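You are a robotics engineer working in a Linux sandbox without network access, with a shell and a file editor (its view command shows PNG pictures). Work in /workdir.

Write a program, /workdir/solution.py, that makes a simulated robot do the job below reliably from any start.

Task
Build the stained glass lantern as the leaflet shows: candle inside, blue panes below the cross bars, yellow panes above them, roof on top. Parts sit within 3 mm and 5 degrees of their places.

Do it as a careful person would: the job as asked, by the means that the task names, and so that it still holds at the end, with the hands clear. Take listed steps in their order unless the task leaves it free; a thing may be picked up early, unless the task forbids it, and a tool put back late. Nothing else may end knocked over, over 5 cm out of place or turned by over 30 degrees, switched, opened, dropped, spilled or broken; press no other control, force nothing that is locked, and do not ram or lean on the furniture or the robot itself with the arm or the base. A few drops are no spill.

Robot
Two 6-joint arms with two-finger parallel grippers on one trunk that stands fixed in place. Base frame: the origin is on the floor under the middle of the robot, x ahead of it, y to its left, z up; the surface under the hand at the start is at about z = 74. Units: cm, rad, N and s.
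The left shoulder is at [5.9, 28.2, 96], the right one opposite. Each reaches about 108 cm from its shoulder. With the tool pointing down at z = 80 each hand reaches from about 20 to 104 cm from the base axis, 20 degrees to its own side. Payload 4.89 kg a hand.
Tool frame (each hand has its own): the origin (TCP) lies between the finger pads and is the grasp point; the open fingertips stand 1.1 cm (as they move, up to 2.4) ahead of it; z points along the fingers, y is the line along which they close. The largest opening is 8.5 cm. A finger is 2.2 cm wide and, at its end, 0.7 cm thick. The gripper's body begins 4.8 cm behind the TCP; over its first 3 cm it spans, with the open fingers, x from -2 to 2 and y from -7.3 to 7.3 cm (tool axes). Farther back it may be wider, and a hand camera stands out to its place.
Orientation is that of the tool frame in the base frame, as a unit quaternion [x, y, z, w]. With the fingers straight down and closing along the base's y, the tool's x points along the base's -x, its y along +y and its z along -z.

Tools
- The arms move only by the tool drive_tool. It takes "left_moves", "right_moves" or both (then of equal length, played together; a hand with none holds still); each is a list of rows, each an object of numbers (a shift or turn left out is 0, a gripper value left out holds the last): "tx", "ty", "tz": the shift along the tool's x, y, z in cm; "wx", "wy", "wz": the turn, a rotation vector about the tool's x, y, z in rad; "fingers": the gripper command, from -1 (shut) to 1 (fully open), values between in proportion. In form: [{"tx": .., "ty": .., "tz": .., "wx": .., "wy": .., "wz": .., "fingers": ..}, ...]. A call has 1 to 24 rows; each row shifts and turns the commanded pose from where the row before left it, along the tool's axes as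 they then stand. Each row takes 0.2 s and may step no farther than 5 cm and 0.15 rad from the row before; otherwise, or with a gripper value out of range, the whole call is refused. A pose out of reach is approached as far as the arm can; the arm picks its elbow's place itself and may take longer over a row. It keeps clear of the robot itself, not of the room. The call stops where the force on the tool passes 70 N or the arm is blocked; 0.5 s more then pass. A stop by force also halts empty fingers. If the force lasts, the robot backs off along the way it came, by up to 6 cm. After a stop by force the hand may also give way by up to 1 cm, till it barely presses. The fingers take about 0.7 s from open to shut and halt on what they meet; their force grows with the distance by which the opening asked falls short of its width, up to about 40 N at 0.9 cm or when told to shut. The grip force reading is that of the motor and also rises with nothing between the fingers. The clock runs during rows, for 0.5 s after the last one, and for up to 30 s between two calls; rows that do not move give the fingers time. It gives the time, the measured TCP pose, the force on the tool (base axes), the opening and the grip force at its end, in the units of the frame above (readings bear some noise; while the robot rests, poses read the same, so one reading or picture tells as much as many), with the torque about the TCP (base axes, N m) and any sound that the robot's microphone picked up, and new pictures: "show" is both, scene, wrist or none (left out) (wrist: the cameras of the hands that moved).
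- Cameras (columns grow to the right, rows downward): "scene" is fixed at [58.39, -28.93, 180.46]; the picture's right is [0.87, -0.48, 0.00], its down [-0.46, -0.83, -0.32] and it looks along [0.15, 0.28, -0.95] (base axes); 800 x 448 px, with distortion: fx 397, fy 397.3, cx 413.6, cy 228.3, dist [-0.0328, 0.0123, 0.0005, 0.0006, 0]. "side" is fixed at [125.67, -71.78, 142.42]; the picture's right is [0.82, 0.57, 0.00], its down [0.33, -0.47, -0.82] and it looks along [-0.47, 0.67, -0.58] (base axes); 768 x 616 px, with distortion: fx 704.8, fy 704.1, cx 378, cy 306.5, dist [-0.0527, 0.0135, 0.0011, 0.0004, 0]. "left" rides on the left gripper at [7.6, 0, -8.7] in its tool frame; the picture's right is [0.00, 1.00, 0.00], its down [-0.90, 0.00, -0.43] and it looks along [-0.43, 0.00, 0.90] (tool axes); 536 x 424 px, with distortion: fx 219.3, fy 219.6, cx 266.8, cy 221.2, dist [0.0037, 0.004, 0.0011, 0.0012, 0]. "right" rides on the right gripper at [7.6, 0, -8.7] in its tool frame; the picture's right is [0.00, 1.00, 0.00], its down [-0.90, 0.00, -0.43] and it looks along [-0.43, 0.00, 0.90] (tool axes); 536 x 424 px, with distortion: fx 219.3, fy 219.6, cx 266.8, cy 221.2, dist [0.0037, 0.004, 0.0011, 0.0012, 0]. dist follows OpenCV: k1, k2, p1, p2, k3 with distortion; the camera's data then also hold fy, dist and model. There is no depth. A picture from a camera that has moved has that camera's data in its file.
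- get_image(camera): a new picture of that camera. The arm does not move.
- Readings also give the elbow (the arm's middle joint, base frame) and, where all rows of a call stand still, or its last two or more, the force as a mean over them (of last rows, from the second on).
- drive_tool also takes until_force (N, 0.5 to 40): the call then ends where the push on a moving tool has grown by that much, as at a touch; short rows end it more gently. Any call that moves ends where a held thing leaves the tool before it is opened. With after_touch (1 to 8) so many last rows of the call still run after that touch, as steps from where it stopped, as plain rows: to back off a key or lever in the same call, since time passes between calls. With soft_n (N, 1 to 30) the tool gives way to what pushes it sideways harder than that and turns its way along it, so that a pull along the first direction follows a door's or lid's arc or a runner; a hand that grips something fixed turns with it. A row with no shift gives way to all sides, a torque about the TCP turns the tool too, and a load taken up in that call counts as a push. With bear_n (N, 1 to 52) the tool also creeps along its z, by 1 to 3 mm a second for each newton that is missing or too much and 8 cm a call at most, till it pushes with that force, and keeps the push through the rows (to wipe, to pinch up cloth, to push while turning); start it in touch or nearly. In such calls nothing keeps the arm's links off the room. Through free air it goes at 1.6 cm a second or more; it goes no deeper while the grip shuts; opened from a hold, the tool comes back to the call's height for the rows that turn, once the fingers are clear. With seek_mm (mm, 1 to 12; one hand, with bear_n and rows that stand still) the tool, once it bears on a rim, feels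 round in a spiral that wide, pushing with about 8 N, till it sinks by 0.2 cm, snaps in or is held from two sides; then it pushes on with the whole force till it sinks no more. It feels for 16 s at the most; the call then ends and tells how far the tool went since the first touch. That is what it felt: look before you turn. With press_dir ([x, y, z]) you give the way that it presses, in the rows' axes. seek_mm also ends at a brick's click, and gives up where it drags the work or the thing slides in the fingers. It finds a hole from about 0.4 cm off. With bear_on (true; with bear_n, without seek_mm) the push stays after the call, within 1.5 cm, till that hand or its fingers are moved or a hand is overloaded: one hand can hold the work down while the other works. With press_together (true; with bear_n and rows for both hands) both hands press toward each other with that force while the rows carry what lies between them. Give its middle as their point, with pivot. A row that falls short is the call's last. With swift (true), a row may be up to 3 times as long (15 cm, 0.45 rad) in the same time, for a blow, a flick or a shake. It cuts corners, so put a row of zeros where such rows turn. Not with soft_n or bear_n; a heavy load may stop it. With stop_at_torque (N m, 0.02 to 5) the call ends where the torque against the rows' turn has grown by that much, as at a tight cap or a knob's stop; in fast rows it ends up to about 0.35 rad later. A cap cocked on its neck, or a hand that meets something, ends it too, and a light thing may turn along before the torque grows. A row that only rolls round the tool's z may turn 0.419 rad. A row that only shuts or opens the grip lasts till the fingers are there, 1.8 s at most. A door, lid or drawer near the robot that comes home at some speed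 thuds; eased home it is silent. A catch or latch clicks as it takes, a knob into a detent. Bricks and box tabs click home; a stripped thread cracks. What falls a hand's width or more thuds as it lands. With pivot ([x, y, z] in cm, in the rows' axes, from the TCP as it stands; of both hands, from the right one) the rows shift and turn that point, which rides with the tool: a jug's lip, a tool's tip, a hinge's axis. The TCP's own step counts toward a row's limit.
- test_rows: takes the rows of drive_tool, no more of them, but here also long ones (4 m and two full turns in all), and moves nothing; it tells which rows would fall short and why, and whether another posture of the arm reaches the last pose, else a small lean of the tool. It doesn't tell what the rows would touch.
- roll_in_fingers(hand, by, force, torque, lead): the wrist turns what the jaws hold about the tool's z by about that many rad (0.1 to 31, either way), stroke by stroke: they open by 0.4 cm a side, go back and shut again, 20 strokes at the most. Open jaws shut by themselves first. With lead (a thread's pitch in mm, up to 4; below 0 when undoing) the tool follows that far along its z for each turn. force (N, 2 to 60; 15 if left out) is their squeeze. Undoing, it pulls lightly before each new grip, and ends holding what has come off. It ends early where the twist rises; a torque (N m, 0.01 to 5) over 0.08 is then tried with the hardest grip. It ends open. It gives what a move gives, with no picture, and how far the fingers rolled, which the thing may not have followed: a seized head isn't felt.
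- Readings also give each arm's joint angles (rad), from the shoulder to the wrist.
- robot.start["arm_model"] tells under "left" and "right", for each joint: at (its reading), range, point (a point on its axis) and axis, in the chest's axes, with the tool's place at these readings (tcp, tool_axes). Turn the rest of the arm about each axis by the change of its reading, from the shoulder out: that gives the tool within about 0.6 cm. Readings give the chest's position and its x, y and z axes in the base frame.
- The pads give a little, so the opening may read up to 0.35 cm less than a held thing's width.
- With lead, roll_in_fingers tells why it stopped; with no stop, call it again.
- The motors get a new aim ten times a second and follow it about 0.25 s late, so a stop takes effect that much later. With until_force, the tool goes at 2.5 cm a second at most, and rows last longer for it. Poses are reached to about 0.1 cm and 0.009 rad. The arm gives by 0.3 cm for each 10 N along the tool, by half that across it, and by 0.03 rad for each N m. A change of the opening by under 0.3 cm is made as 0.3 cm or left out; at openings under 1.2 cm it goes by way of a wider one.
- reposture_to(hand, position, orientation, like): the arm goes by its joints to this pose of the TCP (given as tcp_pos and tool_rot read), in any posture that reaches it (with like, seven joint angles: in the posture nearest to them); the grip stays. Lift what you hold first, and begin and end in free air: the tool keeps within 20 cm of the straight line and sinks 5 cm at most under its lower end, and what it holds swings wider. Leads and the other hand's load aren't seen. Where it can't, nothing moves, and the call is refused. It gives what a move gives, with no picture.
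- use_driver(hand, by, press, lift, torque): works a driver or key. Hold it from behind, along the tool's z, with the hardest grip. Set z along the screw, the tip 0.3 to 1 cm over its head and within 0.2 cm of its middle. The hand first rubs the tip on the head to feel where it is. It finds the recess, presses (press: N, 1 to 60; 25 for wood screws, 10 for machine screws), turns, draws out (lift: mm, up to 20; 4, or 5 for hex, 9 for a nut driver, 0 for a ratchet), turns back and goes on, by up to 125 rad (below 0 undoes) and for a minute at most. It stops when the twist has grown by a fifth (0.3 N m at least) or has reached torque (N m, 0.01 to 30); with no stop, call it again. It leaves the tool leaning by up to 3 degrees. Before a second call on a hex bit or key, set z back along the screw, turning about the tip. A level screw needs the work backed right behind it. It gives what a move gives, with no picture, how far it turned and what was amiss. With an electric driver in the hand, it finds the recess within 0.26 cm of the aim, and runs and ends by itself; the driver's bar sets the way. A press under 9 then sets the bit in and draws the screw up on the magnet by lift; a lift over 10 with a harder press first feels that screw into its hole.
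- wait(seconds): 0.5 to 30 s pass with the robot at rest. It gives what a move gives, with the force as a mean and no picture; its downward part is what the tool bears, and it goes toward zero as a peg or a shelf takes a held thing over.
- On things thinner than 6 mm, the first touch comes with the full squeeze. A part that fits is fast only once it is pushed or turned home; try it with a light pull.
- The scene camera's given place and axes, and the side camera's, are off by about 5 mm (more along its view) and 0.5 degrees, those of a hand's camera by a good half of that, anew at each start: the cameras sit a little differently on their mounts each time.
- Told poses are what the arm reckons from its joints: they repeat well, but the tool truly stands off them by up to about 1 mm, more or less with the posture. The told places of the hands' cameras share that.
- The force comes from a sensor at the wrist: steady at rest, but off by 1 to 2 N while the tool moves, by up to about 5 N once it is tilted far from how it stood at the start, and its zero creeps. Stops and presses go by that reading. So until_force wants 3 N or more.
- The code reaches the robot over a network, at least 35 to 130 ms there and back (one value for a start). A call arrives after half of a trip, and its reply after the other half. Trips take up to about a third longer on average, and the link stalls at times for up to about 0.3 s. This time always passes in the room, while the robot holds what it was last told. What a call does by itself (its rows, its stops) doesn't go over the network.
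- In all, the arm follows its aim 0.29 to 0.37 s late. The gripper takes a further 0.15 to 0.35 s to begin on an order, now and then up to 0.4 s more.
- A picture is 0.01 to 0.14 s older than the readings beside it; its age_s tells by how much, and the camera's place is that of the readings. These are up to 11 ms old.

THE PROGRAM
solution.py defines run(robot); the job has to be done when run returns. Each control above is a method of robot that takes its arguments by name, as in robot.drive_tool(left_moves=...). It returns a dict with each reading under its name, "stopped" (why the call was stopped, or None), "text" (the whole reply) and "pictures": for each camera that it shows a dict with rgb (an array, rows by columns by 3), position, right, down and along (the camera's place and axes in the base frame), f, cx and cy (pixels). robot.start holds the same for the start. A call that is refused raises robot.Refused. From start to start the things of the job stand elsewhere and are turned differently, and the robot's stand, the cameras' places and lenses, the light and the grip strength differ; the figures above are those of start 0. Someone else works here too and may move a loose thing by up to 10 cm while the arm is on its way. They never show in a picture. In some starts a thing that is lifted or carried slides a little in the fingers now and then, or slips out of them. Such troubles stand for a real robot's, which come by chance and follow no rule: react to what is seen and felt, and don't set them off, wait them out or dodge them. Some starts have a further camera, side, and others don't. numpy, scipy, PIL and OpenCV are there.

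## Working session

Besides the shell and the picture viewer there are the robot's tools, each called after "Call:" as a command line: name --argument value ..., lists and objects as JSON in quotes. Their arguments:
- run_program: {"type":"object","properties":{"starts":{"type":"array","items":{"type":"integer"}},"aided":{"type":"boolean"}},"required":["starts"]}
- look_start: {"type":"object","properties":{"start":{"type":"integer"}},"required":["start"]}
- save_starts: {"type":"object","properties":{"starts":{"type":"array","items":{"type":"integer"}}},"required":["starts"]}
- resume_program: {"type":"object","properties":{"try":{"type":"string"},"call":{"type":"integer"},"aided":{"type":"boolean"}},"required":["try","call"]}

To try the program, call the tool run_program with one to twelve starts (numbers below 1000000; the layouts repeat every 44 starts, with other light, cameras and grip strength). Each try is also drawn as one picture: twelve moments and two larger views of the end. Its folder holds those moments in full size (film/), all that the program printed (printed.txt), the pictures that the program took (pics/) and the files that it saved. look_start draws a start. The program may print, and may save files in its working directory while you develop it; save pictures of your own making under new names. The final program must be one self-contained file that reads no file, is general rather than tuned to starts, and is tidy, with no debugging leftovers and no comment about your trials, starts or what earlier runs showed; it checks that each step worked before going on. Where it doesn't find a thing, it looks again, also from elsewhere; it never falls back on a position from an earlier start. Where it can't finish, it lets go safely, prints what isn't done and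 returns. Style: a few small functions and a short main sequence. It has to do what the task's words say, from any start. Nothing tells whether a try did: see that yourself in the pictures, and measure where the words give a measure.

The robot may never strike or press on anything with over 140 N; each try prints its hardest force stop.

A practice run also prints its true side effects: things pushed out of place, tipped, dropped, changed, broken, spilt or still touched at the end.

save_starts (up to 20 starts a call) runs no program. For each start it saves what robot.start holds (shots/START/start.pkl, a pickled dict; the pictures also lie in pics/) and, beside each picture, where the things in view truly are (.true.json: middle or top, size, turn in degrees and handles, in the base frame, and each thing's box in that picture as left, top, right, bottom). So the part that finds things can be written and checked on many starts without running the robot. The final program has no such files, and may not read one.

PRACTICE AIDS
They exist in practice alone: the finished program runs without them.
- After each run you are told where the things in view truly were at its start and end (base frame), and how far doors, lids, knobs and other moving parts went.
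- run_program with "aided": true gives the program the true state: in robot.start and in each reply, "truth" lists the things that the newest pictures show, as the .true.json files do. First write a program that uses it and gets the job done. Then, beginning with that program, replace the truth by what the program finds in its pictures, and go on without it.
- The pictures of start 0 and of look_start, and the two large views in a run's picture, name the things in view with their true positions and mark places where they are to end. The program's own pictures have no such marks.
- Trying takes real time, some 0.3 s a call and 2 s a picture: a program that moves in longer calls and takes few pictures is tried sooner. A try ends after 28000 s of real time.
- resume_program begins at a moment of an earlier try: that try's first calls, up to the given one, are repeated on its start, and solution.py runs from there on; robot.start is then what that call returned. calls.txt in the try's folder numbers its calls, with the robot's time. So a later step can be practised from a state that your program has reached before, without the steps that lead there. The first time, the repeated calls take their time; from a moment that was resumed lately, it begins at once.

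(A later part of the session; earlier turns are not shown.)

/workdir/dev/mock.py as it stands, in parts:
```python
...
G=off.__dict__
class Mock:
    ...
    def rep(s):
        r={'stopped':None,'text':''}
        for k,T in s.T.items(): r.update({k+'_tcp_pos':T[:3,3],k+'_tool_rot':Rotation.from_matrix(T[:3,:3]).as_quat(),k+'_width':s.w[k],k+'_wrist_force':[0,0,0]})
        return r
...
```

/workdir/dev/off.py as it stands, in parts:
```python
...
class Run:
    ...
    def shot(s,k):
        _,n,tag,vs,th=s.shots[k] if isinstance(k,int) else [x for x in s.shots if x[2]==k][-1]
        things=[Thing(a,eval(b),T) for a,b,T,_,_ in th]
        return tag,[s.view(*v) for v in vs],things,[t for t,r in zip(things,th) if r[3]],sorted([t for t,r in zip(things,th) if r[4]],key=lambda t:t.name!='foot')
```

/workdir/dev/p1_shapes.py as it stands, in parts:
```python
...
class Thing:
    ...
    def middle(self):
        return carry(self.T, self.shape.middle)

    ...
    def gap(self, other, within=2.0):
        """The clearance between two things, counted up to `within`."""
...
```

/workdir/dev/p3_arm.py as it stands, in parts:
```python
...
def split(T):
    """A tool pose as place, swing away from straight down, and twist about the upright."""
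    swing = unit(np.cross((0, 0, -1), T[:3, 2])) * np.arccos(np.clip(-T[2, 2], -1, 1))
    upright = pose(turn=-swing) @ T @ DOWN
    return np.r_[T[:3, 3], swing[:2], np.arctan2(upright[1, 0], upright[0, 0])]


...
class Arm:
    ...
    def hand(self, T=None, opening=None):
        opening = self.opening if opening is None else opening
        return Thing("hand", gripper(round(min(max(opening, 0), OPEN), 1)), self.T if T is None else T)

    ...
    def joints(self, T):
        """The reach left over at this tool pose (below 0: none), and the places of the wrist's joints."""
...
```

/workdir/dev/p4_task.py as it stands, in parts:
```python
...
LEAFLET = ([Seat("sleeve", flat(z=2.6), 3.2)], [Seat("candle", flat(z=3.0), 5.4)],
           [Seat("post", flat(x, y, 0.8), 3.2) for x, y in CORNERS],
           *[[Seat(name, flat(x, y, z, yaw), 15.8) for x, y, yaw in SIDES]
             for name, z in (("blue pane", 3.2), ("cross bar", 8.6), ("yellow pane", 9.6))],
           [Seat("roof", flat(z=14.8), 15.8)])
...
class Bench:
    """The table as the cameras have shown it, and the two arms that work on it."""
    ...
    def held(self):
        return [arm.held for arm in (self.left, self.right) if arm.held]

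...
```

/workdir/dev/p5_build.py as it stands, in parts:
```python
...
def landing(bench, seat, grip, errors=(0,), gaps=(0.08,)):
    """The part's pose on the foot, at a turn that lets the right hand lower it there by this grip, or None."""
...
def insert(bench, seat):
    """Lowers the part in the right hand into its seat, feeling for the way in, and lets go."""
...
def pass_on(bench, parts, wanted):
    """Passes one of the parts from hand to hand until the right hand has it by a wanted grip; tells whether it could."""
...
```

```bash
cd /workdir; grep -n "SETBACK" runs/014_*/out.txt; grep -v "best_fit\|   drive\|   grip\|settle" runs/014_start46/out.txt | cut -c1-230 | sed -n '60,220p'
```

```text
runs/014_start46/out.txt:54:48 112s c44 SETBACK the foot is not where it was
runs/014_start46/out.txt:296:269 541s c98 SETBACK the blue pane slipped out of the left hand
runs/014_start46/out.txt:382:350 717s c164 SETBACK the blue pane slipped out of the right hand
runs/014_start46/out.txt:452:424 872s c204 SETBACK the blue pane is not where it was
runs/014_start46/out.txt:504:472 981s c242 SETBACK the blue pane is not where it was
runs/014_start46/out.txt:567:519 1081s c278 SETBACK the blue pane is not where it was
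runs/014_start46/out.txt:638:566 1179s c315 SETBACK the blue pane is not where it was
runs/014_start46/out.txt:710:613 1282s c353 SETBACK the blue pane is not where it was
runs/014_start46/out.txt:795:669 1407s c398 SETBACK the blue pane is not where it was
runs/014_start46/out.txt:881:726 1538s c446 SETBACK the blue pane is not where it was
runs/014_start46/out.txt:953:773 1640s c483 SETBACK the blue pane is not where it was
runs/014_start50/out.txt:379:411 882s c106 SETBACK the cross bar is not where it was
runs/014_start60/out.txt:311:329 696s c94 SETBACK the cross bar is not where it was
91 193s c65   locate foot s 0.63 0.63 at [ 82.3  -14.04  75.6 ] moved [-0.016 -0.031  0.   ] -0.003 
93 196s c65   locate foot s 0.64 0.64 at [ 82.28 -14.    75.6 ] moved [0.035 0.02  0.   ] 0.001 
93 196s c66   locate foot s 0.60 0.60 at [ 82.29 -14.02  75.6 ] moved [-0.016 -0.007  0.   ] 0.001 
93 196s c66 install sleeve [ 70.88 -29.14  76.  ] to [0.  0.  2.6]
96 201s c66   locate sleeve s 0.66 0.66 at [ 70.89 -29.01  76.  ] moved [0.027 0.124 0.   ] 0.000 
104 216s c67   locate foot s 0.56 0.56 at [ 82.31 -14.04  75.6 ] moved [-0.017 -0.025  0.   ] -0.001 
105 216s c68   side s 0.47 [-0.058 -0.113  0.063]
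105 216s c68   measure sleeve s 0.55 [-0.015 -0.009 -0.041] [-0.004]  
107 222s c68   lowered sleeve left 0.04 of 0.60 [0 0] 4 [-0.4 -0.4  0.4]
111 229s c68   pressed sleeve left 0.04 4 [ 0.1 -0.4  0.6] 
113 230s c68   seated sleeve 
115 235s c68 install candle [ 71.35 -36.12  77.8 ] to [0. 0. 3.]
118 238s c68   locate candle s 0.64 0.64 at [ 71.31 -36.01  77.8 ] moved [-0.066  0.095 -0.   ] 0.000 
126 254s c69   locate foot s 0.55 0.56 at [ 82.31 -14.03  75.6 ] moved [-0.008  0.002  0.   ] 0.001 
127 254s c69   side s 0.50 [-0.003 -0.164  0.094]
127 254s c70   measure candle s 0.48 [ 0.021 -0.011 -0.025] [-0.008]  
130 262s c70   lowered candle left 0.02 of 2.40 [0 0] 4 [ 0.3 -0.6  0.6]
134 272s c70   pressed candle left 0.05 4 [ 0.4 -0.9  0.4] 
136 273s c70   seated candle 
138 278s c70 install post [ 72.82 -43.5   82.1 ] to [-3.8 -3.8  0.8]
142 283s c71   locate post s 0.57 0.64 at [ 72.78 -43.44  82.1 ] moved [-0.035  0.066  0.   ] 0.002 
150 299s c72   locate foot s 0.53 0.52 at [ 82.25 -14.05  75.6 ] moved [-0.059  0.053 -0.   ] 0.001 
151 299s c73   side s 0.47 [0.047 0.036 0.212]
151 299s c73   measure post s 0.54 [ 0.118 -0.003 -0.023] [-0.007]  
156 309s c73   lowered post left 0.21 of 2.40 [0 0] 4 [ 0.2 -0.1 -0.3]
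157 311s c73   lowered post left 0.21 of 2.40 [0 0] 8 [0.3 0.1 0.2]
158 313s c73   lowered post left 0.21 of 2.40 [0 0] 16 [0.5 0.2 0.6]
162 321s c73   pressed post left 0.03 4 [ 0.3 -0.5  0.6] 
164 322s c73   seated post 
166 328s c73 install post [ 73.21 -50.23  82.1 ] to [ 3.8 -3.8  0.8]
169 333s c74   locate post s 0.62 0.59 at [ 73.26 -50.21  82.1 ] moved [ 0.05   0.013 -0.   ] 0.001 
177 355s c80   locate foot s 0.53 0.53 at [ 82.28 -14.03  75.6 ] moved [ 0.015 -0.021  0.   ] 0.004 
178 355s c80   side s 0.49 [ 0.002 -0.112 -0.009]
178 355s c81   measure post s 0.60 [ 0.002  0.005 -0.043] [0.002]  
180 362s c81   lowered post left 0.03 of 2.40 [0 0] 4 [ 0.  -0.1  0.1]
184 370s c81   pressed post left 0.02 4 [ 0.3 -0.2  0.5] 
186 371s c81   seated post 
188 376s c81 install post [ 79.81 -42.97  82.1 ] to [-3.8  3.8  0.8]
191 380s c81   locate post s 0.56 0.61 at [ 79.78 -43.01  82.1 ] moved [-0.034 -0.037 -0.   ] -0.002 
199 396s c83   locate foot s 0.51 0.51 at [ 82.23 -14.01  75.6 ] moved [ 0.009  0.056 -0.   ] -0.003 
200 396s c83   side s 0.53 [ 0.068 -0.158  0.123]
200 396s c84   measure post s 0.60 [ 0.013 -0.021 -0.001] [-0.003]  
202 403s c84   lowered post left -0.02 of 2.40 [0 0] 4 [ 0.8 -0.5  0.2]
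206 412s c84   pressed post left 0.01 4 [0.4 0.2 0.6] 
208 413s c84   seated post 
210 417s c84 install post [ 80.2 -49.8  82.1] to [3.8 3.8 0.8]
213 423s c84   locate post s 0.60 0.61 at [ 80.17 -49.77  82.1 ] moved [-0.033  0.03   0.   ] -0.000 
221 441s c87   locate foot s 0.50 0.50 at [ 82.34 -14.02  75.6 ] moved [-0.013 -0.098  0.   ] -0.002 
222 441s c88   side s 0.50 [-0.028 -0.161  0.188]
222 441s c88   measure post s 0.54 [ 0.003 -0.02  -0.055] [-0.004]  
225 448s c88   lowered post left 1.35 of 2.40 [0 0] 4 [ 0.1 -1.2 -0.9]
226 451s c88   lowered post left 0.06 of 2.40 [0 0] 8 [-0.6 -0.9  0.3]
230 459s c88   pressed post left 0.01 4 [0.2 0.2 0.6] 
232 460s c88   seated post 
234 465s c89 install blue pane [79.58  7.52 77.3 ] to [ 0.  -3.8  3.2]
237 470s c89   locate blue pane s 0.56 0.65 at [79.68  7.5  77.3 ] moved [-0.021 -0.106 -0.   ] 0.006 
245 488s c92   locate foot s 0.48 0.48 at [ 82.3  -14.01  75.6 ] moved [-0.015  0.047 -0.   ] 0.005 
246 488s c92   side s 0.51 [ 0.066 -0.121  0.185]
246 488s c93   measure blue pane s 0.60 [-0.036 -0.     0.013] [-0.002]  
248 492s c94   locate foot s 0.48 0.48 at [ 82.3  -14.01  75.6 ] moved [-0.003 -0.007 -0.   ] -0.000 
251 502s c94   lowered blue pane left 0.29 of 12.60 [0 0] 4 [ 0.1  1.9 -0.3]
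252 504s c94   lowered blue pane left -0.00 of 12.60 [0 0] 8 [0.6 0.9 1.3]
256 512s c94   pressed blue pane left 0.00 4 [-0.3  0.2  1.1] 
258 513s c94   seated blue pane 
261 522s c95 install blue pane [79.64 16.7  77.3 ] by left 1
264 529s c96   locate blue pane s 0.56 0.70 at [79.61 16.68 77.3 ] moved [-0.021  0.033  0.   ] -0.006 
269 541s c98 SETBACK the blue pane slipped out of the left hand
292 569s c99 tray 0.28 0.63 [ 78.4 -38.8]
292 569s c99 tray 0.27 0.44 [75.2  7.2]
292 569s c101   locate roof s 0.58 0.58 at [ 82.03 -31.91  77.9 ] moved [-0.02   0.046 -0.   ] 0.004 
292 569s c101 sweep roof [0.485 0.038 0.037] [[ 82.03 -31.91  77.9 ]]
292 569s c101 slots [[0.031 0.018 0.009 0.009]]
292 569s c102 slots [[0.    0.    0.    0.    0.    0.254 0.548 0.502]
 [0.507 0.487 0.453 0.525 0.091 0.    0.    0.   ]]
292 569s c111   locate foot s 0.47 0.47 at [ 82.21 -14.02  75.6 ] moved [-0.027  0.091 -0.   ] -0.001 
294 584s c112   locate foot s 0.49 0.47 at [ 82.2  -14.05  75.6 ] moved [-0.029  0.006 -0.   ] 0.010 
296 588s c113   locate foot s 0.54 0.55 at [ 82.25 -14.02  75.6 ] moved [ 0.036 -0.052  0.   ] -0.010 
299 593s c114   locate foot s 0.54 0.54 at [ 82.25 -13.97  75.6 ] moved [0.052 0.015 0.   ] 0.002 
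299 593s c116   locate foot s 0.49 0.48 at [ 82.23 -14.01  75.6 ] moved [-0.043  0.011 -0.   ] -0.002 
299 593s c117 sweep sleeve [] []
299 593s c117 sweep candle [] []
299 593s c117 sweep post [] []
299 593s c117 sweep blue pane [] []
299 593s c117 sweep yellow pane [] []
299 593s c121   locate cross bar s 0.30 0.34 at [71.36 -2.15 75.1 ] moved [ 1.22  0.04 -0.  ] -0.052 
299 593s c121   locate cross bar s 0.42 0.42 at [77.21 -1.45 75.1 ] moved [-0.111  0.051 -0.   ] -0.006 
299 593s c122   locate cross bar s 0.35 0.35 at [81.55 -5.06 75.1 ] moved [0.255 0.006 0.   ] -0.003 
299 593s c123   locate cross bar s 0.30 0.30 at [69.4   2.03 75.1 ] moved [ 0.144 -0.009 -0.   ] -0.017 
299 593s c123 sweep cross bar [0.335 0.322 0.311 0.279 0.152 0.144] [[71.36 -2.15 75.1 ] [77.21 -1.45 75.1 ] [81.55 -5.06 75.1 ] [69.4   2.03 75.1 ]]
310 619s c133  examine cross bar s 0.49 [71.52 -2.05 74.94] tilt 4 
322 645s c144  examine cross bar s 0.47 [77.28 -1.47 74.97] tilt 3 
332 670s c153  examine cross bar s 0.48 [81.85 -3.3  74.98] tilt 2 
342 696s c163  examine cross bar s 0.48 [69.47  2.01 75.03] tilt 5 
342 696s c163 install blue pane [82.86  6.08 77.3 ] to [-3.8  0.   3.2]
346 709s c164   locate blue pane s 0.45 0.50 at [82.95  6.03 77.3 ] moved [-0.042 -0.094  0.   ] 0.004 
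350 717s c164 SETBACK the blue pane slipped out of the right hand
373 747s c166 tray 0.27 0.67 [ 78.8 -38.8]
373 747s c166 tray 0.21 0.48 [75.2  7.2]
373 747s c168   locate roof s 0.57 0.57 at [ 82.05 -31.92  77.9 ] moved [ 0.007  0.028 -0.   ] -0.007 
373 747s c168 sweep roof [0.538 0.076 0.045] [[ 82.05 -31.92  77.9 ]]
373 747s c168 slots [[0.02  0.02  0.012 0.007]]
373 747s c169 slots [[0.    0.    0.    0.    0.    0.244 0.507 0.49 ]
 [0.439 0.553 0.392 0.489 0.096 0.    0.    0.   ]]
373 747s c177   locate foot s 0.47 0.47 at [ 82.2  -14.04  75.6 ] moved [-0.035  0.024 -0.   ] 0.001 
375 762s c178   locate foot s 0.49 0.49 at [ 82.24 -14.02  75.6 ] moved [ 0.025 -0.035  0.   ] 0.006 
377 767s c179   locate foot s 0.54 0.55 at [ 82.26 -14.01  75.6 ] moved [ 0.008 -0.014  0.   ] -0.008 
380 772s c180   locate foot s 0.54 0.54 at [ 82.23 -13.99  75.6 ] moved [0.017 0.026 0.   ] 0.003 
380 772s c182   locate foot s 0.51 0.51 at [ 82.25 -14.    75.6 ] moved [-0.009 -0.015 -0.   ] -0.001 
380 772s c183 sweep sleeve [] []
380 772s c183 sweep candle [] []
380 772s c183 sweep post [] []
380 772s c183 sweep blue pane [] []
380 772s c183 sweep yellow pane [] []
380 772s c186   locate cross bar s 0.34 0.38 at [81.69 -3.98 75.1 ] moved [1.36 0.   0.  ] 0.005 
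380 772s c187   locate cross bar s 0.34 0.34 at [71.39 -2.1  75.1 ] moved [ 0.084 -0.049 -0.   ] 0.017 
380 772s c188   locate cross bar s 0.39 0.39 at [77.2  -1.47 75.1 ] moved [ 0.084  0.06  -0.   ] -0.028 
380 772s c188   locate cross bar s 0.26 0.26 at [69.43  1.97 75.1 ] moved [ 0.102 -0.04  -0.   ] -0.007 
380 772s c188 sweep cross bar [0.326 0.307 0.299 0.258 0.209 0.182] [[81.69 -3.98 75.1 ] [71.39 -2.1  75.1 ] [77.2  -1.47 75.1 ] [69.43  1.97 75.1 ]]
393 802s c197  examine cross bar s 0.50 [81.92 -3.35 74.17] tilt 87 
393 802s c197 install blue pane [82.87  6.07 77.3 ] to [-3.8  0.   3.2]
397 815s c199   locate blue pane s 0.44 0.59 at [82.96  6.08 77.3 ] moved [ 0.019 -0.092  0.   ] 0.004 
405 833s c201   locate foot s 0.49 0.49 at [ 82.25 -14.03  75.6 ] moved [-0.03  -0.011 -0.   ] -0.001 
406 833s c201   side s 0.48 [-0.011 -0.13   0.175]
406 833s c202   measure blue pane s 0.62 [-0.008  0.003 -0.045] [-0.002]  
412 849s c202   lowered blue pane left 0.07 of 12.60 [0 0] 4 [-0.3  0.1 -0.2]
416 857s c202   pressed blue pane left 0.01 4 [-0.1  1.1  0.3] 
418 858s c202   seated blue pane 
421 866s c203 install blue pane [78.92 15.84 77.3 ] by left 1
424 872s c204   locate blue pane s 0.48 0.27 at [78.86 15.86 77.3 ] moved [0.003 0.064 0.   ] -0.003 
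424 872s c204 SETBACK the blue pane is not where it was
447 904s c205 tray 0.25 0.7 [ 78.8 -38.8]
447 904s c205 tray 0.2 0.49 [75.2  7.2]
447 904s c206   locate roof s 0.55 0.55 at [ 82.1  -31.93  77.9 ] moved [ 0.049  0.018 -0.   ] -0.008 
447 904s c206 sweep roof [0.498 0.042 0.015] [[ 82.1  -31.93  77.9 ]]
447 904s c206 slots [[0.009 0.    0.011 0.029]]
447 904s c208 slots [[0.    0.    0.    0.    0.    0.264 0.    0.44 ]
 [0.405 0.437 0.381 0.516 0.078 0.    0.075 0.   ]]
447 904s c217   locate foot s 0.47 0.47 at [ 82.25 -14.01  75.6 ] moved [0.018 0.008 0.   ] 0.002 
449 920s c218   locate foot s 0.50 0.48 at [ 82.25 -14.04  75.6 ] moved [-0.024 -0.01  -0.   ] 0.006 
451 924s c219   locate foot s 0.53 0.53 at [ 82.24 -13.99  75.6 ] moved [0.039 0.023 0.   ] -0.009 
454 930s c221   locate foot s 0.54 0.55 at [ 82.23 -13.99  75.6 ] moved [0.002 0.011 0.   ] 0.003 
454 930s c223   locate foot s 0.50 0.50 at [ 82.24 -13.99  75.6 ] moved [-0.002 -0.013 -0.   ] -0.000 
454 930s c223 sweep sleeve [] []
454 930s c224 sweep candle [] []
454 930s c224 sweep post [] []
454 930s c224 sweep blue pane [] []
454 930s c224 sweep yellow pane [] []
454 930s c227   locate cross bar s 0.43 0.43 at [77.22 -1.48 75.1 ] moved [ 0.06   0.077 -0.   ] -0.004 
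454 930s c228   locate cross bar s 0.34 0.38 at [81.68 -3.94 75.1 ] moved [ 1.39  0.06 -0.  ] -0.017 
454 930s c229   locate cross bar s 0.34 0.34 at [71.45 -2.17 75.1 ] moved [ 0.013 -0.073 -0.   ] 0.006 
454 930s c230   locate cross bar s 0.31 0.31 at [69.45  1.88 75.1 ] moved [ 0.009 -0.027 -0.   ] -0.019 
454 930s c230 sweep cross bar [0.298 0.297 0.291 0.248 0.195 0.135] [[77.22 -1.48 75.1 ] [81.68 -3.94 75.1 ] [71.45 -2.17 75.1 ] [69.45  1.88 75.1 ]]
467 962s c240  examine cross bar s 0.54 [81.93 -3.32 74.13] tilt 90 
469 974s c241 install blue pane [78.9  15.86 77.3 ] by left 1
472 981s c242   locate blue pane s 0.47 0.22 at [78.84 15.83 77.3 ] moved [-0.036  0.051  0.   ] 0.000 
472 981s c242 SETBACK the blue pane is not where it was
494 1008s c243 tray 0.27 0.63 [ 78.4 -38.8]
494 1008s c243 tray 0.26 0.43 [75.2  7.2]
494 1008s c245   locate roof s 0.58 0.58 at [ 82.02 -31.91  77.9 ] moved [-0.024  0.042 -0.   ] 0.004 
494 1008s c245 sweep roof [0.491 0.044 0.039] [[ 82.02 -31.91  77.9 ]]
494 1008s c245 slots [[0.022 0.021 0.014 0.008]]
```

View /workdir/runs/014_start46/film.png

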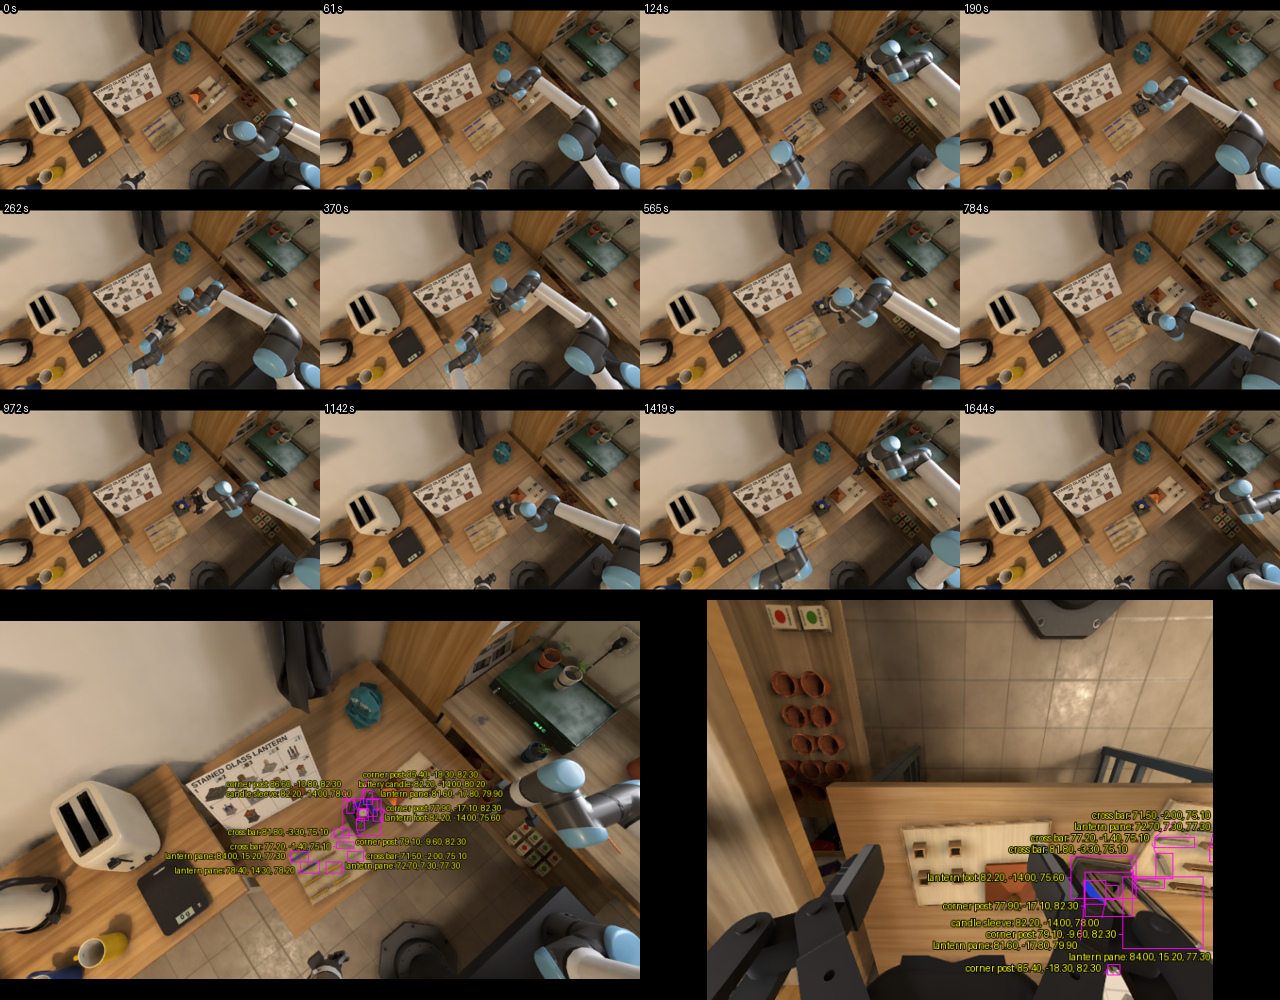

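```bash
cat /tmp/m_a.txt | grep -v " ok 20 .*[0-9] $"; for k in post blue_pane cross_bar roof; do echo $k $(grep -c " ok " /tmp/m_$k.txt) of $(wc -l < /tmp/m_$k.txt); grep -v " ok " /tmp/m_$k.txt; done
```

```text
13 ok 20 sim 840 calls 397 cpu 41 5 0  press cross bar 0.04 -0.04
post 19 of 20
2 2 post [ -5. -30.] t90 SETBACK the right hand finds no free way @pass_on hand_over travel route inst:r cpu 8
blue_pane 13 of 20
0 0 blue pane [11. 18.] t90 SETBACK no hand can bring a blue pane @bring_near cpu 4
2 2 blue pane [11.  2.] t90 SETBACK no hand can bring a blue pane @bring_near cpu 7
7 7 blue pane [14.  7.] t90 SETBACK no hand can bring a blue pane @bring_near cpu 4
9 9 blue pane [-6. 16.] t90 SETBACK no hand can bring a blue pane @bring_near nudg:r nudg:r nudg:r cpu 5
13 13 blue pane [10. 15.] t90 SETBACK no hand can bring a blue pane @bring_near cpu 5
16 16 blue pane [ 9. 13.] t90 SETBACK no hand can bring a blue pane @bring_near cpu 4
18 18 blue pane [12. 17.] t90 SETBACK no hand can bring a blue pane @bring_near cpu 5
cross_bar 7 of 20
1 1 cross bar [-10.  -0.] t90 SETBACK no hand can bring a cross bar @bring_near nudg:r rest:r inst:l cpu 94
3 3 cross bar [14. 17.] t90 SETBACK no hand can bring a cross bar @bring_near cpu 32
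4 4 cross bar [ 6. 15.] t90 SETBACK no hand can bring a cross bar @bring_near cpu 176
6 6 cross bar [-18.   6.] t90 SETBACK no hand can bring a cross bar @bring_near rest:r inst:l cpu 59
7 7 cross bar [14. 10.] t90 SETBACK no hand can bring a cross bar @bring_near cpu 10
9 9 cross bar [4. 8.] t0 SETBACK no hand can bring a cross bar @bring_near cpu 9
10 10 cross bar [1. 9.] t90 SETBACK no hand can bring a cross bar @bring_near cpu 7
11 11 cross bar [-2. 16.] t90 SETBACK no hand can bring a cross bar @bring_near nudg:r nudg:r nudg:r cpu 157
14 14 cross bar [5. 7.] t90 SETBACK no hand can bring a cross bar @bring_near cpu 6
15 15 cross bar [ 9. 16.] t90 SETBACK no hand can bring a cross bar @bring_near cpu 27
16 16 cross bar [ 4. -6.] t90 SETBACK no hand can bring a cross bar @bring_near cpu 8
18 18 cross bar [ 3. 19.] t90 SETBACK no hand can bring a cross bar @bring_near nudg:r nudg:r nudg:r cpu 15
19 19 cross bar [-0.  9.] t90 SETBACK no hand can bring a cross bar @bring_near cpu 5
roof 4 of 20
1 1 roof [12. -7.] t123 SETBACK no hand can bring a roof @bring_near cpu 3
2 2 roof [ -3. -13.] t123 SETBACK no hand can bring a roof @bring_near cpu 3
3 3 roof [  1. -11.] t123 SETBACK no hand can bring a roof @bring_near cpu 3
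4 4 roof [ -2. -17.] t123 SETBACK no hand can bring a roof @bring_near cpu 3
5 5 roof [  1. -18.] t123 SETBACK no hand can bring a roof @bring_near cpu 3
6 6 roof [  7. -19.] t123 SETBACK no hand can bring a roof @bring_near cpu 2
7 7 roof [  2. -18.] t123 SETBACK no hand can bring a roof @bring_near cpu 2
9 9 roof [ -0. -12.] t123 SETBACK no hand can bring a roof @bring_near cpu 3
11 11 roof [-1. -9.] t123 SETBACK no hand can bring a roof @bring_near cpu 3
12 12 roof [  4. -19.] t123 SETBACK no hand can bring a roof @bring_near cpu 4
13 13 roof [-14.   2.] t123 SETBACK no hand can bring a roof @bring_near cpu 3
15 15 roof [  7. -11.] t123 SETBACK no hand can bring a roof @bring_near cpu 4
16 16 roof [ -1. -19.] t123 SETBACK no hand can bring a roof @bring_near cpu 1
17 17 roof [-11.  -1.] t123 SETBACK no hand can bring a roof @bring_near cpu 3
18 18 roof [8. 5.] t123 SETBACK no hand can bring a roof @bring_near cpu 3
19 19 roof [  6. -15.] t123 SETBACK no hand can bring a roof @bring_near cpu 3
```

```bash
cd /workdir; sed -n '283,300p;372,384p' runs/014_start46/out.txt | cut -c1-420; sed -n '260,272p;345,352p' runs/014_start46/calls.txt | cut -c1-300; ls runs/014_start46/pics | tr '\n' ' ' | cut -c1-2500
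```

```text
255 508s c94    grip right 0 -> 0.0 F [-0.3 -0.2 -0.9]
256 512s c94    drive r [ 85.9  -14.73  84.99] miss [-0.147 -0.069  0.904] F [-0.3  0.2  1.1] w 0.0 STOP
256 512s c94   pressed blue pane left 0.00 4 [-0.3  0.2  1.1] 
258 513s c94   seated blue pane 
260 519s c94    drive l [55.01 25.68 99.77] miss [-0.075  0.19  -0.23 ] F [ 0.7 -0.3 -0.5] w 8.53 
261 522s c95 install blue pane [79.64 16.7  77.3 ] by left 1
262 526s c95    grip left 1.8 -> 1.81 F [-0.1 -0.2 -0.2]
264 529s c96     best_fit [0.565 0.525 0.3   0.318 0.506]
264 529s c96   locate blue pane s 0.56 0.70 at [79.61 16.68 77.3 ] moved [-0.021  0.033  0.   ] -0.006 
265 531s c96    settle miss [-0.024 -0.006 -0.066] 0
266 534s c96    drive l [79.6  12.72 79.07] miss [-0.004  0.004  0.021] F [-1.4  0.2  1.7] w 1.81 
267 535s c96    grip left 0 -> 0.32 F [-1.4  0.3  1.5]
269 541s c98    drive l [77.6   9.97 86.01] miss [ 2.98  4.04 -5.81] F [-0.3  0.2 -0.1] w 0.0 STOP stopped in row 10 (left hand): the held thing left the tool; the commanded pose is now the measured one
269 541s c98 SETBACK the blue pane slipped out of the left hand
272 547s c98    grip right 8.5 -> 8.53 F [-0.2 -0.1 -0.4]
277 552s c98    grip left 8.5 -> 8.53 F [-0.1  0.  -0.4]
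292 569s c99 tray 0.28 0.63 [ 78.4 -38.8]
292 569s c99 tray 0.27 0.44 [75.2  7.2]
342 696s c163 install blue pane [82.86  6.08 77.3 ] to [-3.8  0.   3.2]
343 706s c163    grip right 1.8 -> 1.76 F [ 0.2  0.1 -0.6]
344 708s c164    drive r [68.17  1.06 84.48] miss [-0.237 -0.014  0.071] F [ 0.5  0.5 -1.2] w 1.76 
345 709s c164    drive r [82.5   5.75 83.88] miss [-0.313  0.068 -0.02 ] F [-0.3 -0.3 -0.9] w 1.76 
346 709s c164     best_fit [0.453 0.374 0.415 0.275 0.253]
346 709s c164   locate blue pane s 0.45 0.50 at [82.95  6.03 77.3 ] moved [-0.042 -0.094  0.   ] 0.004 
347 711s c164    settle miss [0.038 0.051 0.05 ] 0
348 714s c164    drive r [82.94  5.69 80.41] miss [0.038 0.061 0.01 ] F [ 0.3 -0.2 -0.2] w 1.76 
349 715s c164    grip right 0 -> 0.28 F [-0.3 -0.1  0.2]
350 717s c164    drive r [82.9   5.68 83.69] miss [-0.002  0.051  0.09 ] F [ 0.3  0.1 -1. ] w 0.0 STOP stopped in row 5 (right hand): the held thing left the tool; the commanded pose is now the measured one
350 717s c164 SETBACK the blue pane slipped out of the right hand
354 726s c165    grip right 8.5 -> 8.53 F [-0.1  0.1 -0.5]
373 747s c166 tray 0.27 0.67 [ 78.8 -38.8]
260 519.2 s drive_tool
261 522.3 s drive_tool
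262 525.5 s drive_tool
263 529.1 s drive_tool
264 529.1 s get_image
265 531.3 s drive_tool
266 534.2 s drive_tool
267 535.3 s drive_tool
268 537.0 s drive_tool
269 541.3 s drive_tool
270 543.5 s drive_tool
271 545.2 s drive_tool
272 546.9 s drive_tool
345 709.2 s drive_tool
346 709.3 s get_image
347 711.4 s drive_tool
348 713.9 s drive_tool
349 715.4 s drive_tool
350 717.3 s drive_tool
351 720.2 s drive_tool
352 722.8 s drive_tool
000_left.json 000_left.png 000_right.json 000_right.png 000_scene.json 000_scene.png 000_side.json 000_side.png 002_right.json 002_right.png 004_right.json 004_right.png 007_left.json 007_left.png 009_left.json 009_left.png 011_left.json 011_left.png 015_right.json 015_right.png 017_right.json 017_right.png 020_right.json 020_right.png 022_right.json 022_right.png 026_left.json 026_left.png 028_left.json 028_left.png 031_left.json 031_left.png 035_right.json 035_right.png 037_right.json 037_right.png 040_right.json 040_right.png 044_right.json 044_right.png 060_right.json 060_right.png 065_right.json 065_right.png 067_right.json 067_right.png 070_left.json 070_left.png 072_left.json 072_left.png 074_left.json 074_left.png 078_right.json 078_right.png 080_right.json 080_right.png 082_right.json 082_right.png 084_right.json 084_right.png 089_right.json 089_right.png 091_right.json 091_right.png 093_right.json 093_right.png 098_right.json 098_right.png 109_right.json 109_right.png 111_right.json 111_right.png 113_right.json 113_right.png 117_right.json 117_right.png 126_right.json 126_right.png 127_left.json 127_left.png 136_left.json 136_left.png 142_right.json 142_right.png 151_right.json 151_right.png 152_left.json 152_left.png 162_left.json 162_left.png 169_right.json 169_right.png 178_right.json 178_right.png 179_left.json 179_left.png 193_left.json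 193_left.png 199_right.json 199_right.png 208_right.json 208_right.png 209_left.json 209_left.png 218_left.json 218_left.png 223_right.json 223_right.png 232_right.json 232_right.png 233_left.json 233_left.png 242_left.json 242_left.png 247_right.json 247_right.png 256_right.json 256_right.png 257_left.json 257_left.png 268_left.json 268_left.png 273_right.json 273_right.png 282_right.json 282_right.png 283_left.json 283_left.png 285_right.json 285_right.png 296_left.json 296_left.png 302_left.json 302_left.png 312_right.json 312_right.png 314_right.json 314_right.png 317_left.json 317_left.png 319_left.json 319_left.png 321_left.json 321_left.png 324_right.json 324_right.png 326_right.json 326_right.png 329_right.json 329_right.png 331_right.json 331_right.png 334_right.json 334_right.png 336_right.json 336_right.png 339_right.json 339_right.png 344_right.json 344_right.png 346_right.json 346_right.png 348_right.json 348_right.png 351_right.json 351_right.png 354_right.json 354_right.png 358_right.json 358_right.png 361_right.json 361_right.png 364_right.json 364_right.png 366_right.json 366_right.png 368_ri
```

```bash
cd /workdir/dev; cat sv.py; cat off.py
```

```text
"""show shots: run:call,call  (overlay)"""
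from off import *
ims=[];labs=[]
for a in sys.argv[1:]:
    run,ns=a.split(':'); r=Run(run.replace('_','_start'))
    for n in ns.split(','):
        k=[i for i,s in enumerate(r.shots) if s[1]==int(n)][-1]
        tag,V,things,shown,lan=r.shot(k)
        for v in V[-3:]:
            ims.append(overlay(v,shown,things,s=float(os.environ.get('S',3)),pad=int(os.environ.get('P',25)))); labs.append(f'{run} {v.n} {tag} {v.arm.side}')
mont(ims,'/tmp/a.png',min(int(os.environ.get('C',2)),len(ims)),1,labels=labs)
"""offline helpers"""
import pickle,glob,sys,os,time
sys.path.append('/workdir'); from mont import mont
D='/workdir/dev/'
for f in sorted(glob.glob(D+'p[0-9]_*.py')): exec(compile(open(f).read(),f,'exec'))
np.set_printoptions(precision=3,suppress=True,linewidth=200)
class FA:
    def __init__(s,side): s.side=side; s.mount=np.eye(4); s.tone=None
def mkT(p,R): T=np.eye(4); T[:3,:3]=R; T[:3,3]=p; return T
def oldviews(run):
    L=pickle.load(open(glob.glob(f'/workdir/runs/{run}/log.pkl')[0],'rb')); arms={s:FA(s) for s in('left','right')}; V=[]
    for l in L:
        hands=[Thing('hand',gripper(round(min(8.5,l['w']),1)),mkT(l['p'],l['R']))]
        if l.get('other'): hands.append(Thing('hand',gripper(round(min(8.5,l['other'][2]),1)),mkT(*l['other'][:2])))
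        v=View(l['pic'],arms[l['side']],hands); v.truth=l['truth']; v.tag=l['tag']; V.append(v)
    return V
def overlay(v,shown,things=(),s=3,pad=12,gain=1.2,full=False,hand=False):
    P=[v.edges_of(t,things)[0] for t in shown]
    if hand: P+=[carry(h.T,h.shape.points) for h in v.hands]
    uv=v.pixels(np.vstack(P)); uv=uv[v.within(uv,0)]
    if full or not len(uv): lo,hi=np.array([0,0]),v.size
    else: lo=np.maximum(0,uv.min(0)-pad).astype(int); hi=np.minimum(v.size,uv.max(0)+pad).astype(int)
    s=min(s,900/(hi-lo).max())
    im=cv2.resize(v.rgb[lo[1]:hi[1],lo[0]:hi[0]],None,fx=s,fy=s,interpolation=cv2.INTER_CUBIC); im=np.ascontiguousarray(np.clip(im*gain,0,255).astype(np.uint8))
    for p in (uv-lo+.5)*s-.5: cv2.circle(im,(int(round(p[0])),int(round(p[1]))),1 if s>2 else 0,(0,255,0),-1)
    return im
import json
from PIL import Image
class NODBG:
    verbose=True
    def note(s,*a):
        f=lambda x: np.array2string(x,precision=3 if np.abs(x).max(initial=0)<1 else 2) if isinstance(x,np.ndarray) else ('['+' '.join(map(f,x))+']' if isinstance(x,(list,tuple)) else str(x))
        if s.verbose: print(*map(f,a))
    def __getattr__(s,k): return lambda *a,**k: None
DBG=NODBG()
def records(run):
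    d=glob.glob(f'/workdir/runs/{run}')[0]; R=[]
    with open(d+'/log.pkl','rb') as f:
        while True:
            try: R.append(pickle.load(f))
            except Exception: break
    return d,R
class Run:
    def __init__(s,run):
        s.d,s.R=records(run); s.arms={k:FA(k) for k in('left','right')}; s.raw={r[1]:r for r in s.R if r[0]=='view'}; s.shots=[r for r in s.R if r[0]=='shot']
        s.truth=next((r[5] for r in s.raw.values() if r[5]),None)
    def view(s,n,T=None,wood=None):
        _,n,side,pic,hands,truth=s.raw[n]
        f=sorted(glob.glob(f'{s.d}/pics/*_{side}.png'),key=lambda p:int(os.path.basename(p).split('_')[0]))[1+[k for k,r in s.raw.items() if r[2]==side].index(n)]
        v=View(dict(pic,rgb=np.array(Image.open(f).convert('RGB'))),s.arms[side],[Thing('hand',gripper(round(min(max(o,0),8.5),1)),H) for H,o in hands])
        v.n,v.truth=n,truth
        if T is not None: v.T=T; v.arm.mount=inv(v.told)@T
        if wood is not None: v.arm.wood=wood
        return v
    def shot(s,k):
        _,n,tag,vs,th=s.shots[k] if isinstance(k,int) else [x for x in s.shots if x[2]==k][-1]
        things=[Thing(a,eval(b),T) for a,b,T,_,_ in th]
        return tag,[s.view(*v) for v in vs],things,[t for t,r in zip(things,th) if r[3]],sorted([t for t,r in zip(things,th) if r[4]],key=lambda t:t.name!='foot')
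```

```bash
cd /workdir/dev; S=4 P=40 python sv.py 014_46:264,346,397,424
```

```text
(no output)
```

View /tmp/a.png

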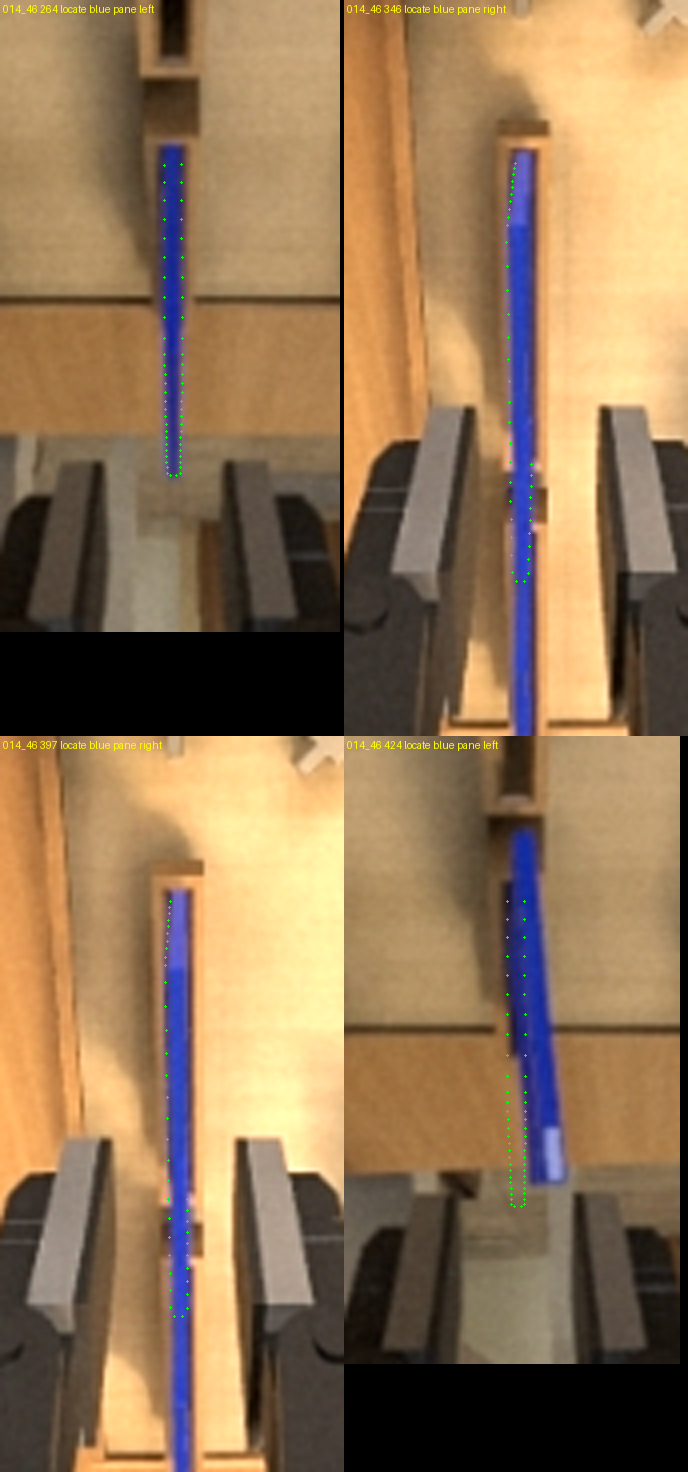

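```bash
cd /workdir/dev; cat > /tmp/r1.py <<'EOF'
import sys; sys.path.insert(0,'/workdir/dev')
from mock import *
r=Run('014_start46'); k=[i for i,s in enumerate(r.shots) if s[1]==264][-1]
tag,V,things,shown,lan=r.shot(k)
m=Mock(); m.Refused=KeyboardInterrupt
m.T['left']=V[0].hands[0].T; m.T['right']=V[0].hands[1].T; m.w['left']=1.8; m.start.update(m.rep())
b=Bench(m); b.things+=things; b.lantern+=lan; b.racks=[[t] for t in things if t.name=='tray']; part=shown[0]; b.racks[1].append(part); b.sure=True
print(split(m.T['left']), m.T['left'][:3,:3])
G.update(locate=lambda *a,**k:True); Arm.look=lambda s:None
od=Arm.drive
def dr(s,poses,**o):
    if s.held and s.side=='left':
        print('leg',len(poses),split(poses[-1]))
        for T in poses[:14]:
            h=s.hand(T); L=Thing('l',s.held.shape,T@s.hold)
            print('  ',split(T),'hand',min((round(h.gap(t,5),2),t.name,tuple(t.middle[:2].round())) for t in things if t is not s.held),'load',min((round(L.gap(t,5),2),t.name,tuple(t.middle[:2].round())) for t in things if t is not s.held), s.joints(T)[1][:,2])
    return od(s,poses,**o)
Arm.drive=dr
seat=[s for s in LEAFLET[3] if np.allclose(s.T[:2,3],(-3.8,0))][0]
def wanted(grip): return landing(b,seat,grip,(-0.3,0.3)) is not None
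b.park=lambda a:None
pass_on(b,[part],wanted)
EOF
python /tmp/r1.py 2>&1 | sed 's/np.float64//g' | cut -c1-250; cat e7.py | head -40
```

```text
[79.71  12.75  84.13   0.69  -0.002  1.572] [[ 0.002 -1.     0.002]
 [-0.772 -0.     0.636]
 [-0.636 -0.003 -0.772]]
install blue pane [79.61 16.68 77.3 ] by left 1
   settle miss [-0. -0.  0.] 0
   grip left 0 -> 0.3 F [0 0 0]
leg 5 [79.604 12.716 82.249  0.698 -0.001  1.569]
   [79.604 12.716 79.689  0.698 -0.001  1.569] hand ((0.74), 'blue pane', ((85.0), (7.0))) load ((-0.4), 'holder', ((80.0), (17.0))) [ 98.227 101.272 101.272]
   [79.604 12.716 80.329  0.698 -0.001  1.569] hand ((1.18), 'blue pane', ((85.0), (7.0))) load ((-0.12), 'holder', ((80.0), (17.0))) [ 98.867 101.912 101.912]
   [79.604 12.716 80.969  0.698 -0.001  1.569] hand ((1.49), 'blue pane', ((85.0), (7.0))) load ((0.52), 'holder', ((80.0), (17.0))) [ 99.507 102.552 102.552]
   [79.604 12.716 81.609  0.698 -0.001  1.569] hand ((1.86), 'blue pane', ((85.0), (7.0))) load ((1.16), 'holder', ((80.0), (17.0))) [100.147 103.192 103.192]
   [79.604 12.716 82.249  0.698 -0.001  1.569] hand ((2.21), 'blue pane', ((85.0), (7.0))) load ((1.8), 'holder', ((80.0), (17.0))) [100.787 103.832 103.832]
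leg 26 [74.2    5.386 92.595 -0.412  0.12  -1.528]
   [79.396 12.434 82.647  0.655  0.004  1.45 ] hand ((2.49), 'yellow pane', ((74.0), (7.0))) load ((1.8), 'holder', ((80.0), (17.0))) [101.832 104.654 104.654]
   [79.188 12.153 83.045  0.613  0.008  1.331] hand ((2.56), 'yellow pane', ((74.0), (17.0))) load ((1.75), 'holder', ((80.0), (17.0))) [102.841 105.453 105.453]
   [78.98  11.871 83.443  0.57   0.013  1.212] hand ((2.3), 'yellow pane', ((74.0), (17.0))) load ((1.72), 'holder', ((80.0), (17.0))) [103.814 106.227 106.227]
   [78.772 11.589 83.841  0.527  0.018  1.093] hand ((2.34), 'yellow pane', ((74.0), (7.0))) load ((1.72), 'holder', ((80.0), (17.0))) [104.749 106.976 106.976]
   [78.564 11.307 84.239  0.485  0.022  0.974] hand ((2.34), 'yellow pane', ((74.0), (17.0))) load ((1.63), 'yellow pane', ((74.0), (7.0))) [105.645 107.696 107.696]
   [78.357 11.025 84.636  0.442  0.027  0.855] hand ((2.39), 'yellow pane', ((74.0), (7.0))) load ((1.37), 'yellow pane', ((74.0), (7.0))) [106.502 108.388 108.388]
   [78.149 10.743 85.034  0.399  0.032  0.736] hand ((2.61), 'yellow pane', ((74.0), (7.0))) load ((1.55), 'yellow pane', ((74.0), (7.0))) [107.319 109.049 109.049]
   [77.941 10.461 85.432  0.357  0.036  0.616] hand ((2.76), 'yellow pane', ((74.0), (7.0))) load ((1.45), 'yellow pane', ((74.0), (7.0))) [108.094 109.679 109.679]
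   [77.733 10.179 85.83   0.314  0.041  0.497] hand ((2.94), 'yellow pane', ((74.0), (7.0))) load ((1.51), 'yellow pane', ((74.0), (7.0))) [108.828 110.276 110.276]
   [77.525  9.897 86.228  0.271  0.046  0.378] hand ((3.05), 'yellow pane', ((74.0), (7.0))) load ((1.63), 'yellow pane', ((74.0), (7.0))) [109.518 110.841 110.841]
   [77.317  9.615 86.626  0.229  0.05   0.259] hand ((3.43), 'yellow pane', ((74.0), (7.0))) load ((1.71), 'holder', ((80.0), (7.0))) [110.166 111.371 111.371]
   [77.11   9.333 87.024  0.186  0.055  0.14 ] hand ((3.92), 'yellow pane', ((74.0), (7.0))) load ((1.8), 'yellow pane', ((74.0), (7.0))) [110.771 111.867 111.867]
   [76.902  9.051 87.422  0.143  0.06   0.021] hand ((4.5), 'yellow pane', ((74.0), (7.0))) load ((1.88), 'yellow pane', ((74.0), (7.0))) [111.331 112.328 112.328]
   [76.694  8.769 87.82   0.1    0.064 -0.098] hand ((5.0), 'blue pane', ((85.0), (7.0))) load ((1.92), 'yellow pane', ((74.0), (7.0))) [111.848 112.753 112.753]
leg 3 [71.996  6.19  84.761 -0.349  0.    -1.571]
   [73.465  5.654 89.983 -0.391  0.08  -1.542] hand ((5.0), 'blue pane', ((85.0), (7.0))) load ((3.69), 'yellow pane', ((74.0), (7.0))) [112.283 112.319 112.319]
   [72.73   5.922 87.372 -0.37   0.04  -1.556] hand ((3.68), 'yellow pane', ((74.0), (7.0))) load ((1.6), 'yellow pane', ((74.0), (7.0))) [109.916 109.555 109.555]
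   [71.996  6.19  84.761 -0.349  0.    -1.571] hand ((1.75), 'yellow pane', ((74.0), (7.0))) load ((1.94), 'cross bar', ((72.0), (2.0))) [107.502 106.752 106.752]
   grip right 1.8 -> 1.8000000000000003 F [0 0 0]
 hand over blue pane to right at [72.    3.06 81.76] None
   grip right 0 -> 0.3 F [0 0 0]
   grip left 1.3 -> 1.3 F [0 0 0]
def run(robot):
    b=Bench(robot); L,R=b.left,b.right
    g1=grips(.3,.75,4.3,[0],[-45],-2.7)[0]; g2=grips(.3,.75,4.3,[np.pi],[0],-0.3)[0]
    cases=[('pane',g1,g2),('lying',grips(6.9,.5,2.7,[QUARTER],[90])[0],g2),('lying',grips(6.9,.5,2.7,[-QUARTER],[90])[0],g2),('lying',grips(6.9,.5,2.7,[-QUARTER],[-90])[0],g2),('lying',grips(6.9,.5,2.7,[QUARTER],[-90])[0],g2)]
    for name,gl,gr in cases:
        zl,zr=gl.T[:3,2],gr.T[:3,2]; M=np.eye(4); M[1,:3],M[2,:3]=unit(zr-zl),-unit(zr+zl); M[0,:3]=np.cross(M[1,:3],M[2,:3])
        P=flat(62,0,100)@M@pose(-(gl.T+gr.T)[:3,3]/2); A,B=P@gl.T,P@gr.T
        DBG.note(name,split(A),split(B),L.joints(A)[0],R.joints(B)[0],L.hand(A,gl.width).gap(R.hand(B,gr.opening)))
        if min(L.joints(A)[0],R.joints(B)[0])<0 or L.hand(A,gl.width).gap(R.hand(B,gr.opening))<.2: continue
        L.grip(gl.width if gl.width>1 else 0); R.grip(gr.opening)
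        try:
            R.move(pointing(60,-30,106)); L.move(pointing(60,30,106)); L.move(A); R.move(B@pose((0,0,-8)))
            DBG.note('gap',L.hand().gap(R.hand(),6))
            for d in (5,3,2,1,0):
                R.drive(between(R.aim,B@pose((0,0,-d)),.5),until_force=6); DBG.note(d,(inv(B)@R.T)[:3,3],L.force,R.force,L.hand().gap(R.hand(),6))
            R.grip(0); robot.get_image(camera='side' if 'side' in robot.start['pictures'] else 'scene'); L.grip(gl.opening)
            L.move(A@pose((0,0,-8)),1); R.move(B@pose((0,0,-8)))
        except Setback as e: DBG.note('SETBACK',e)
```

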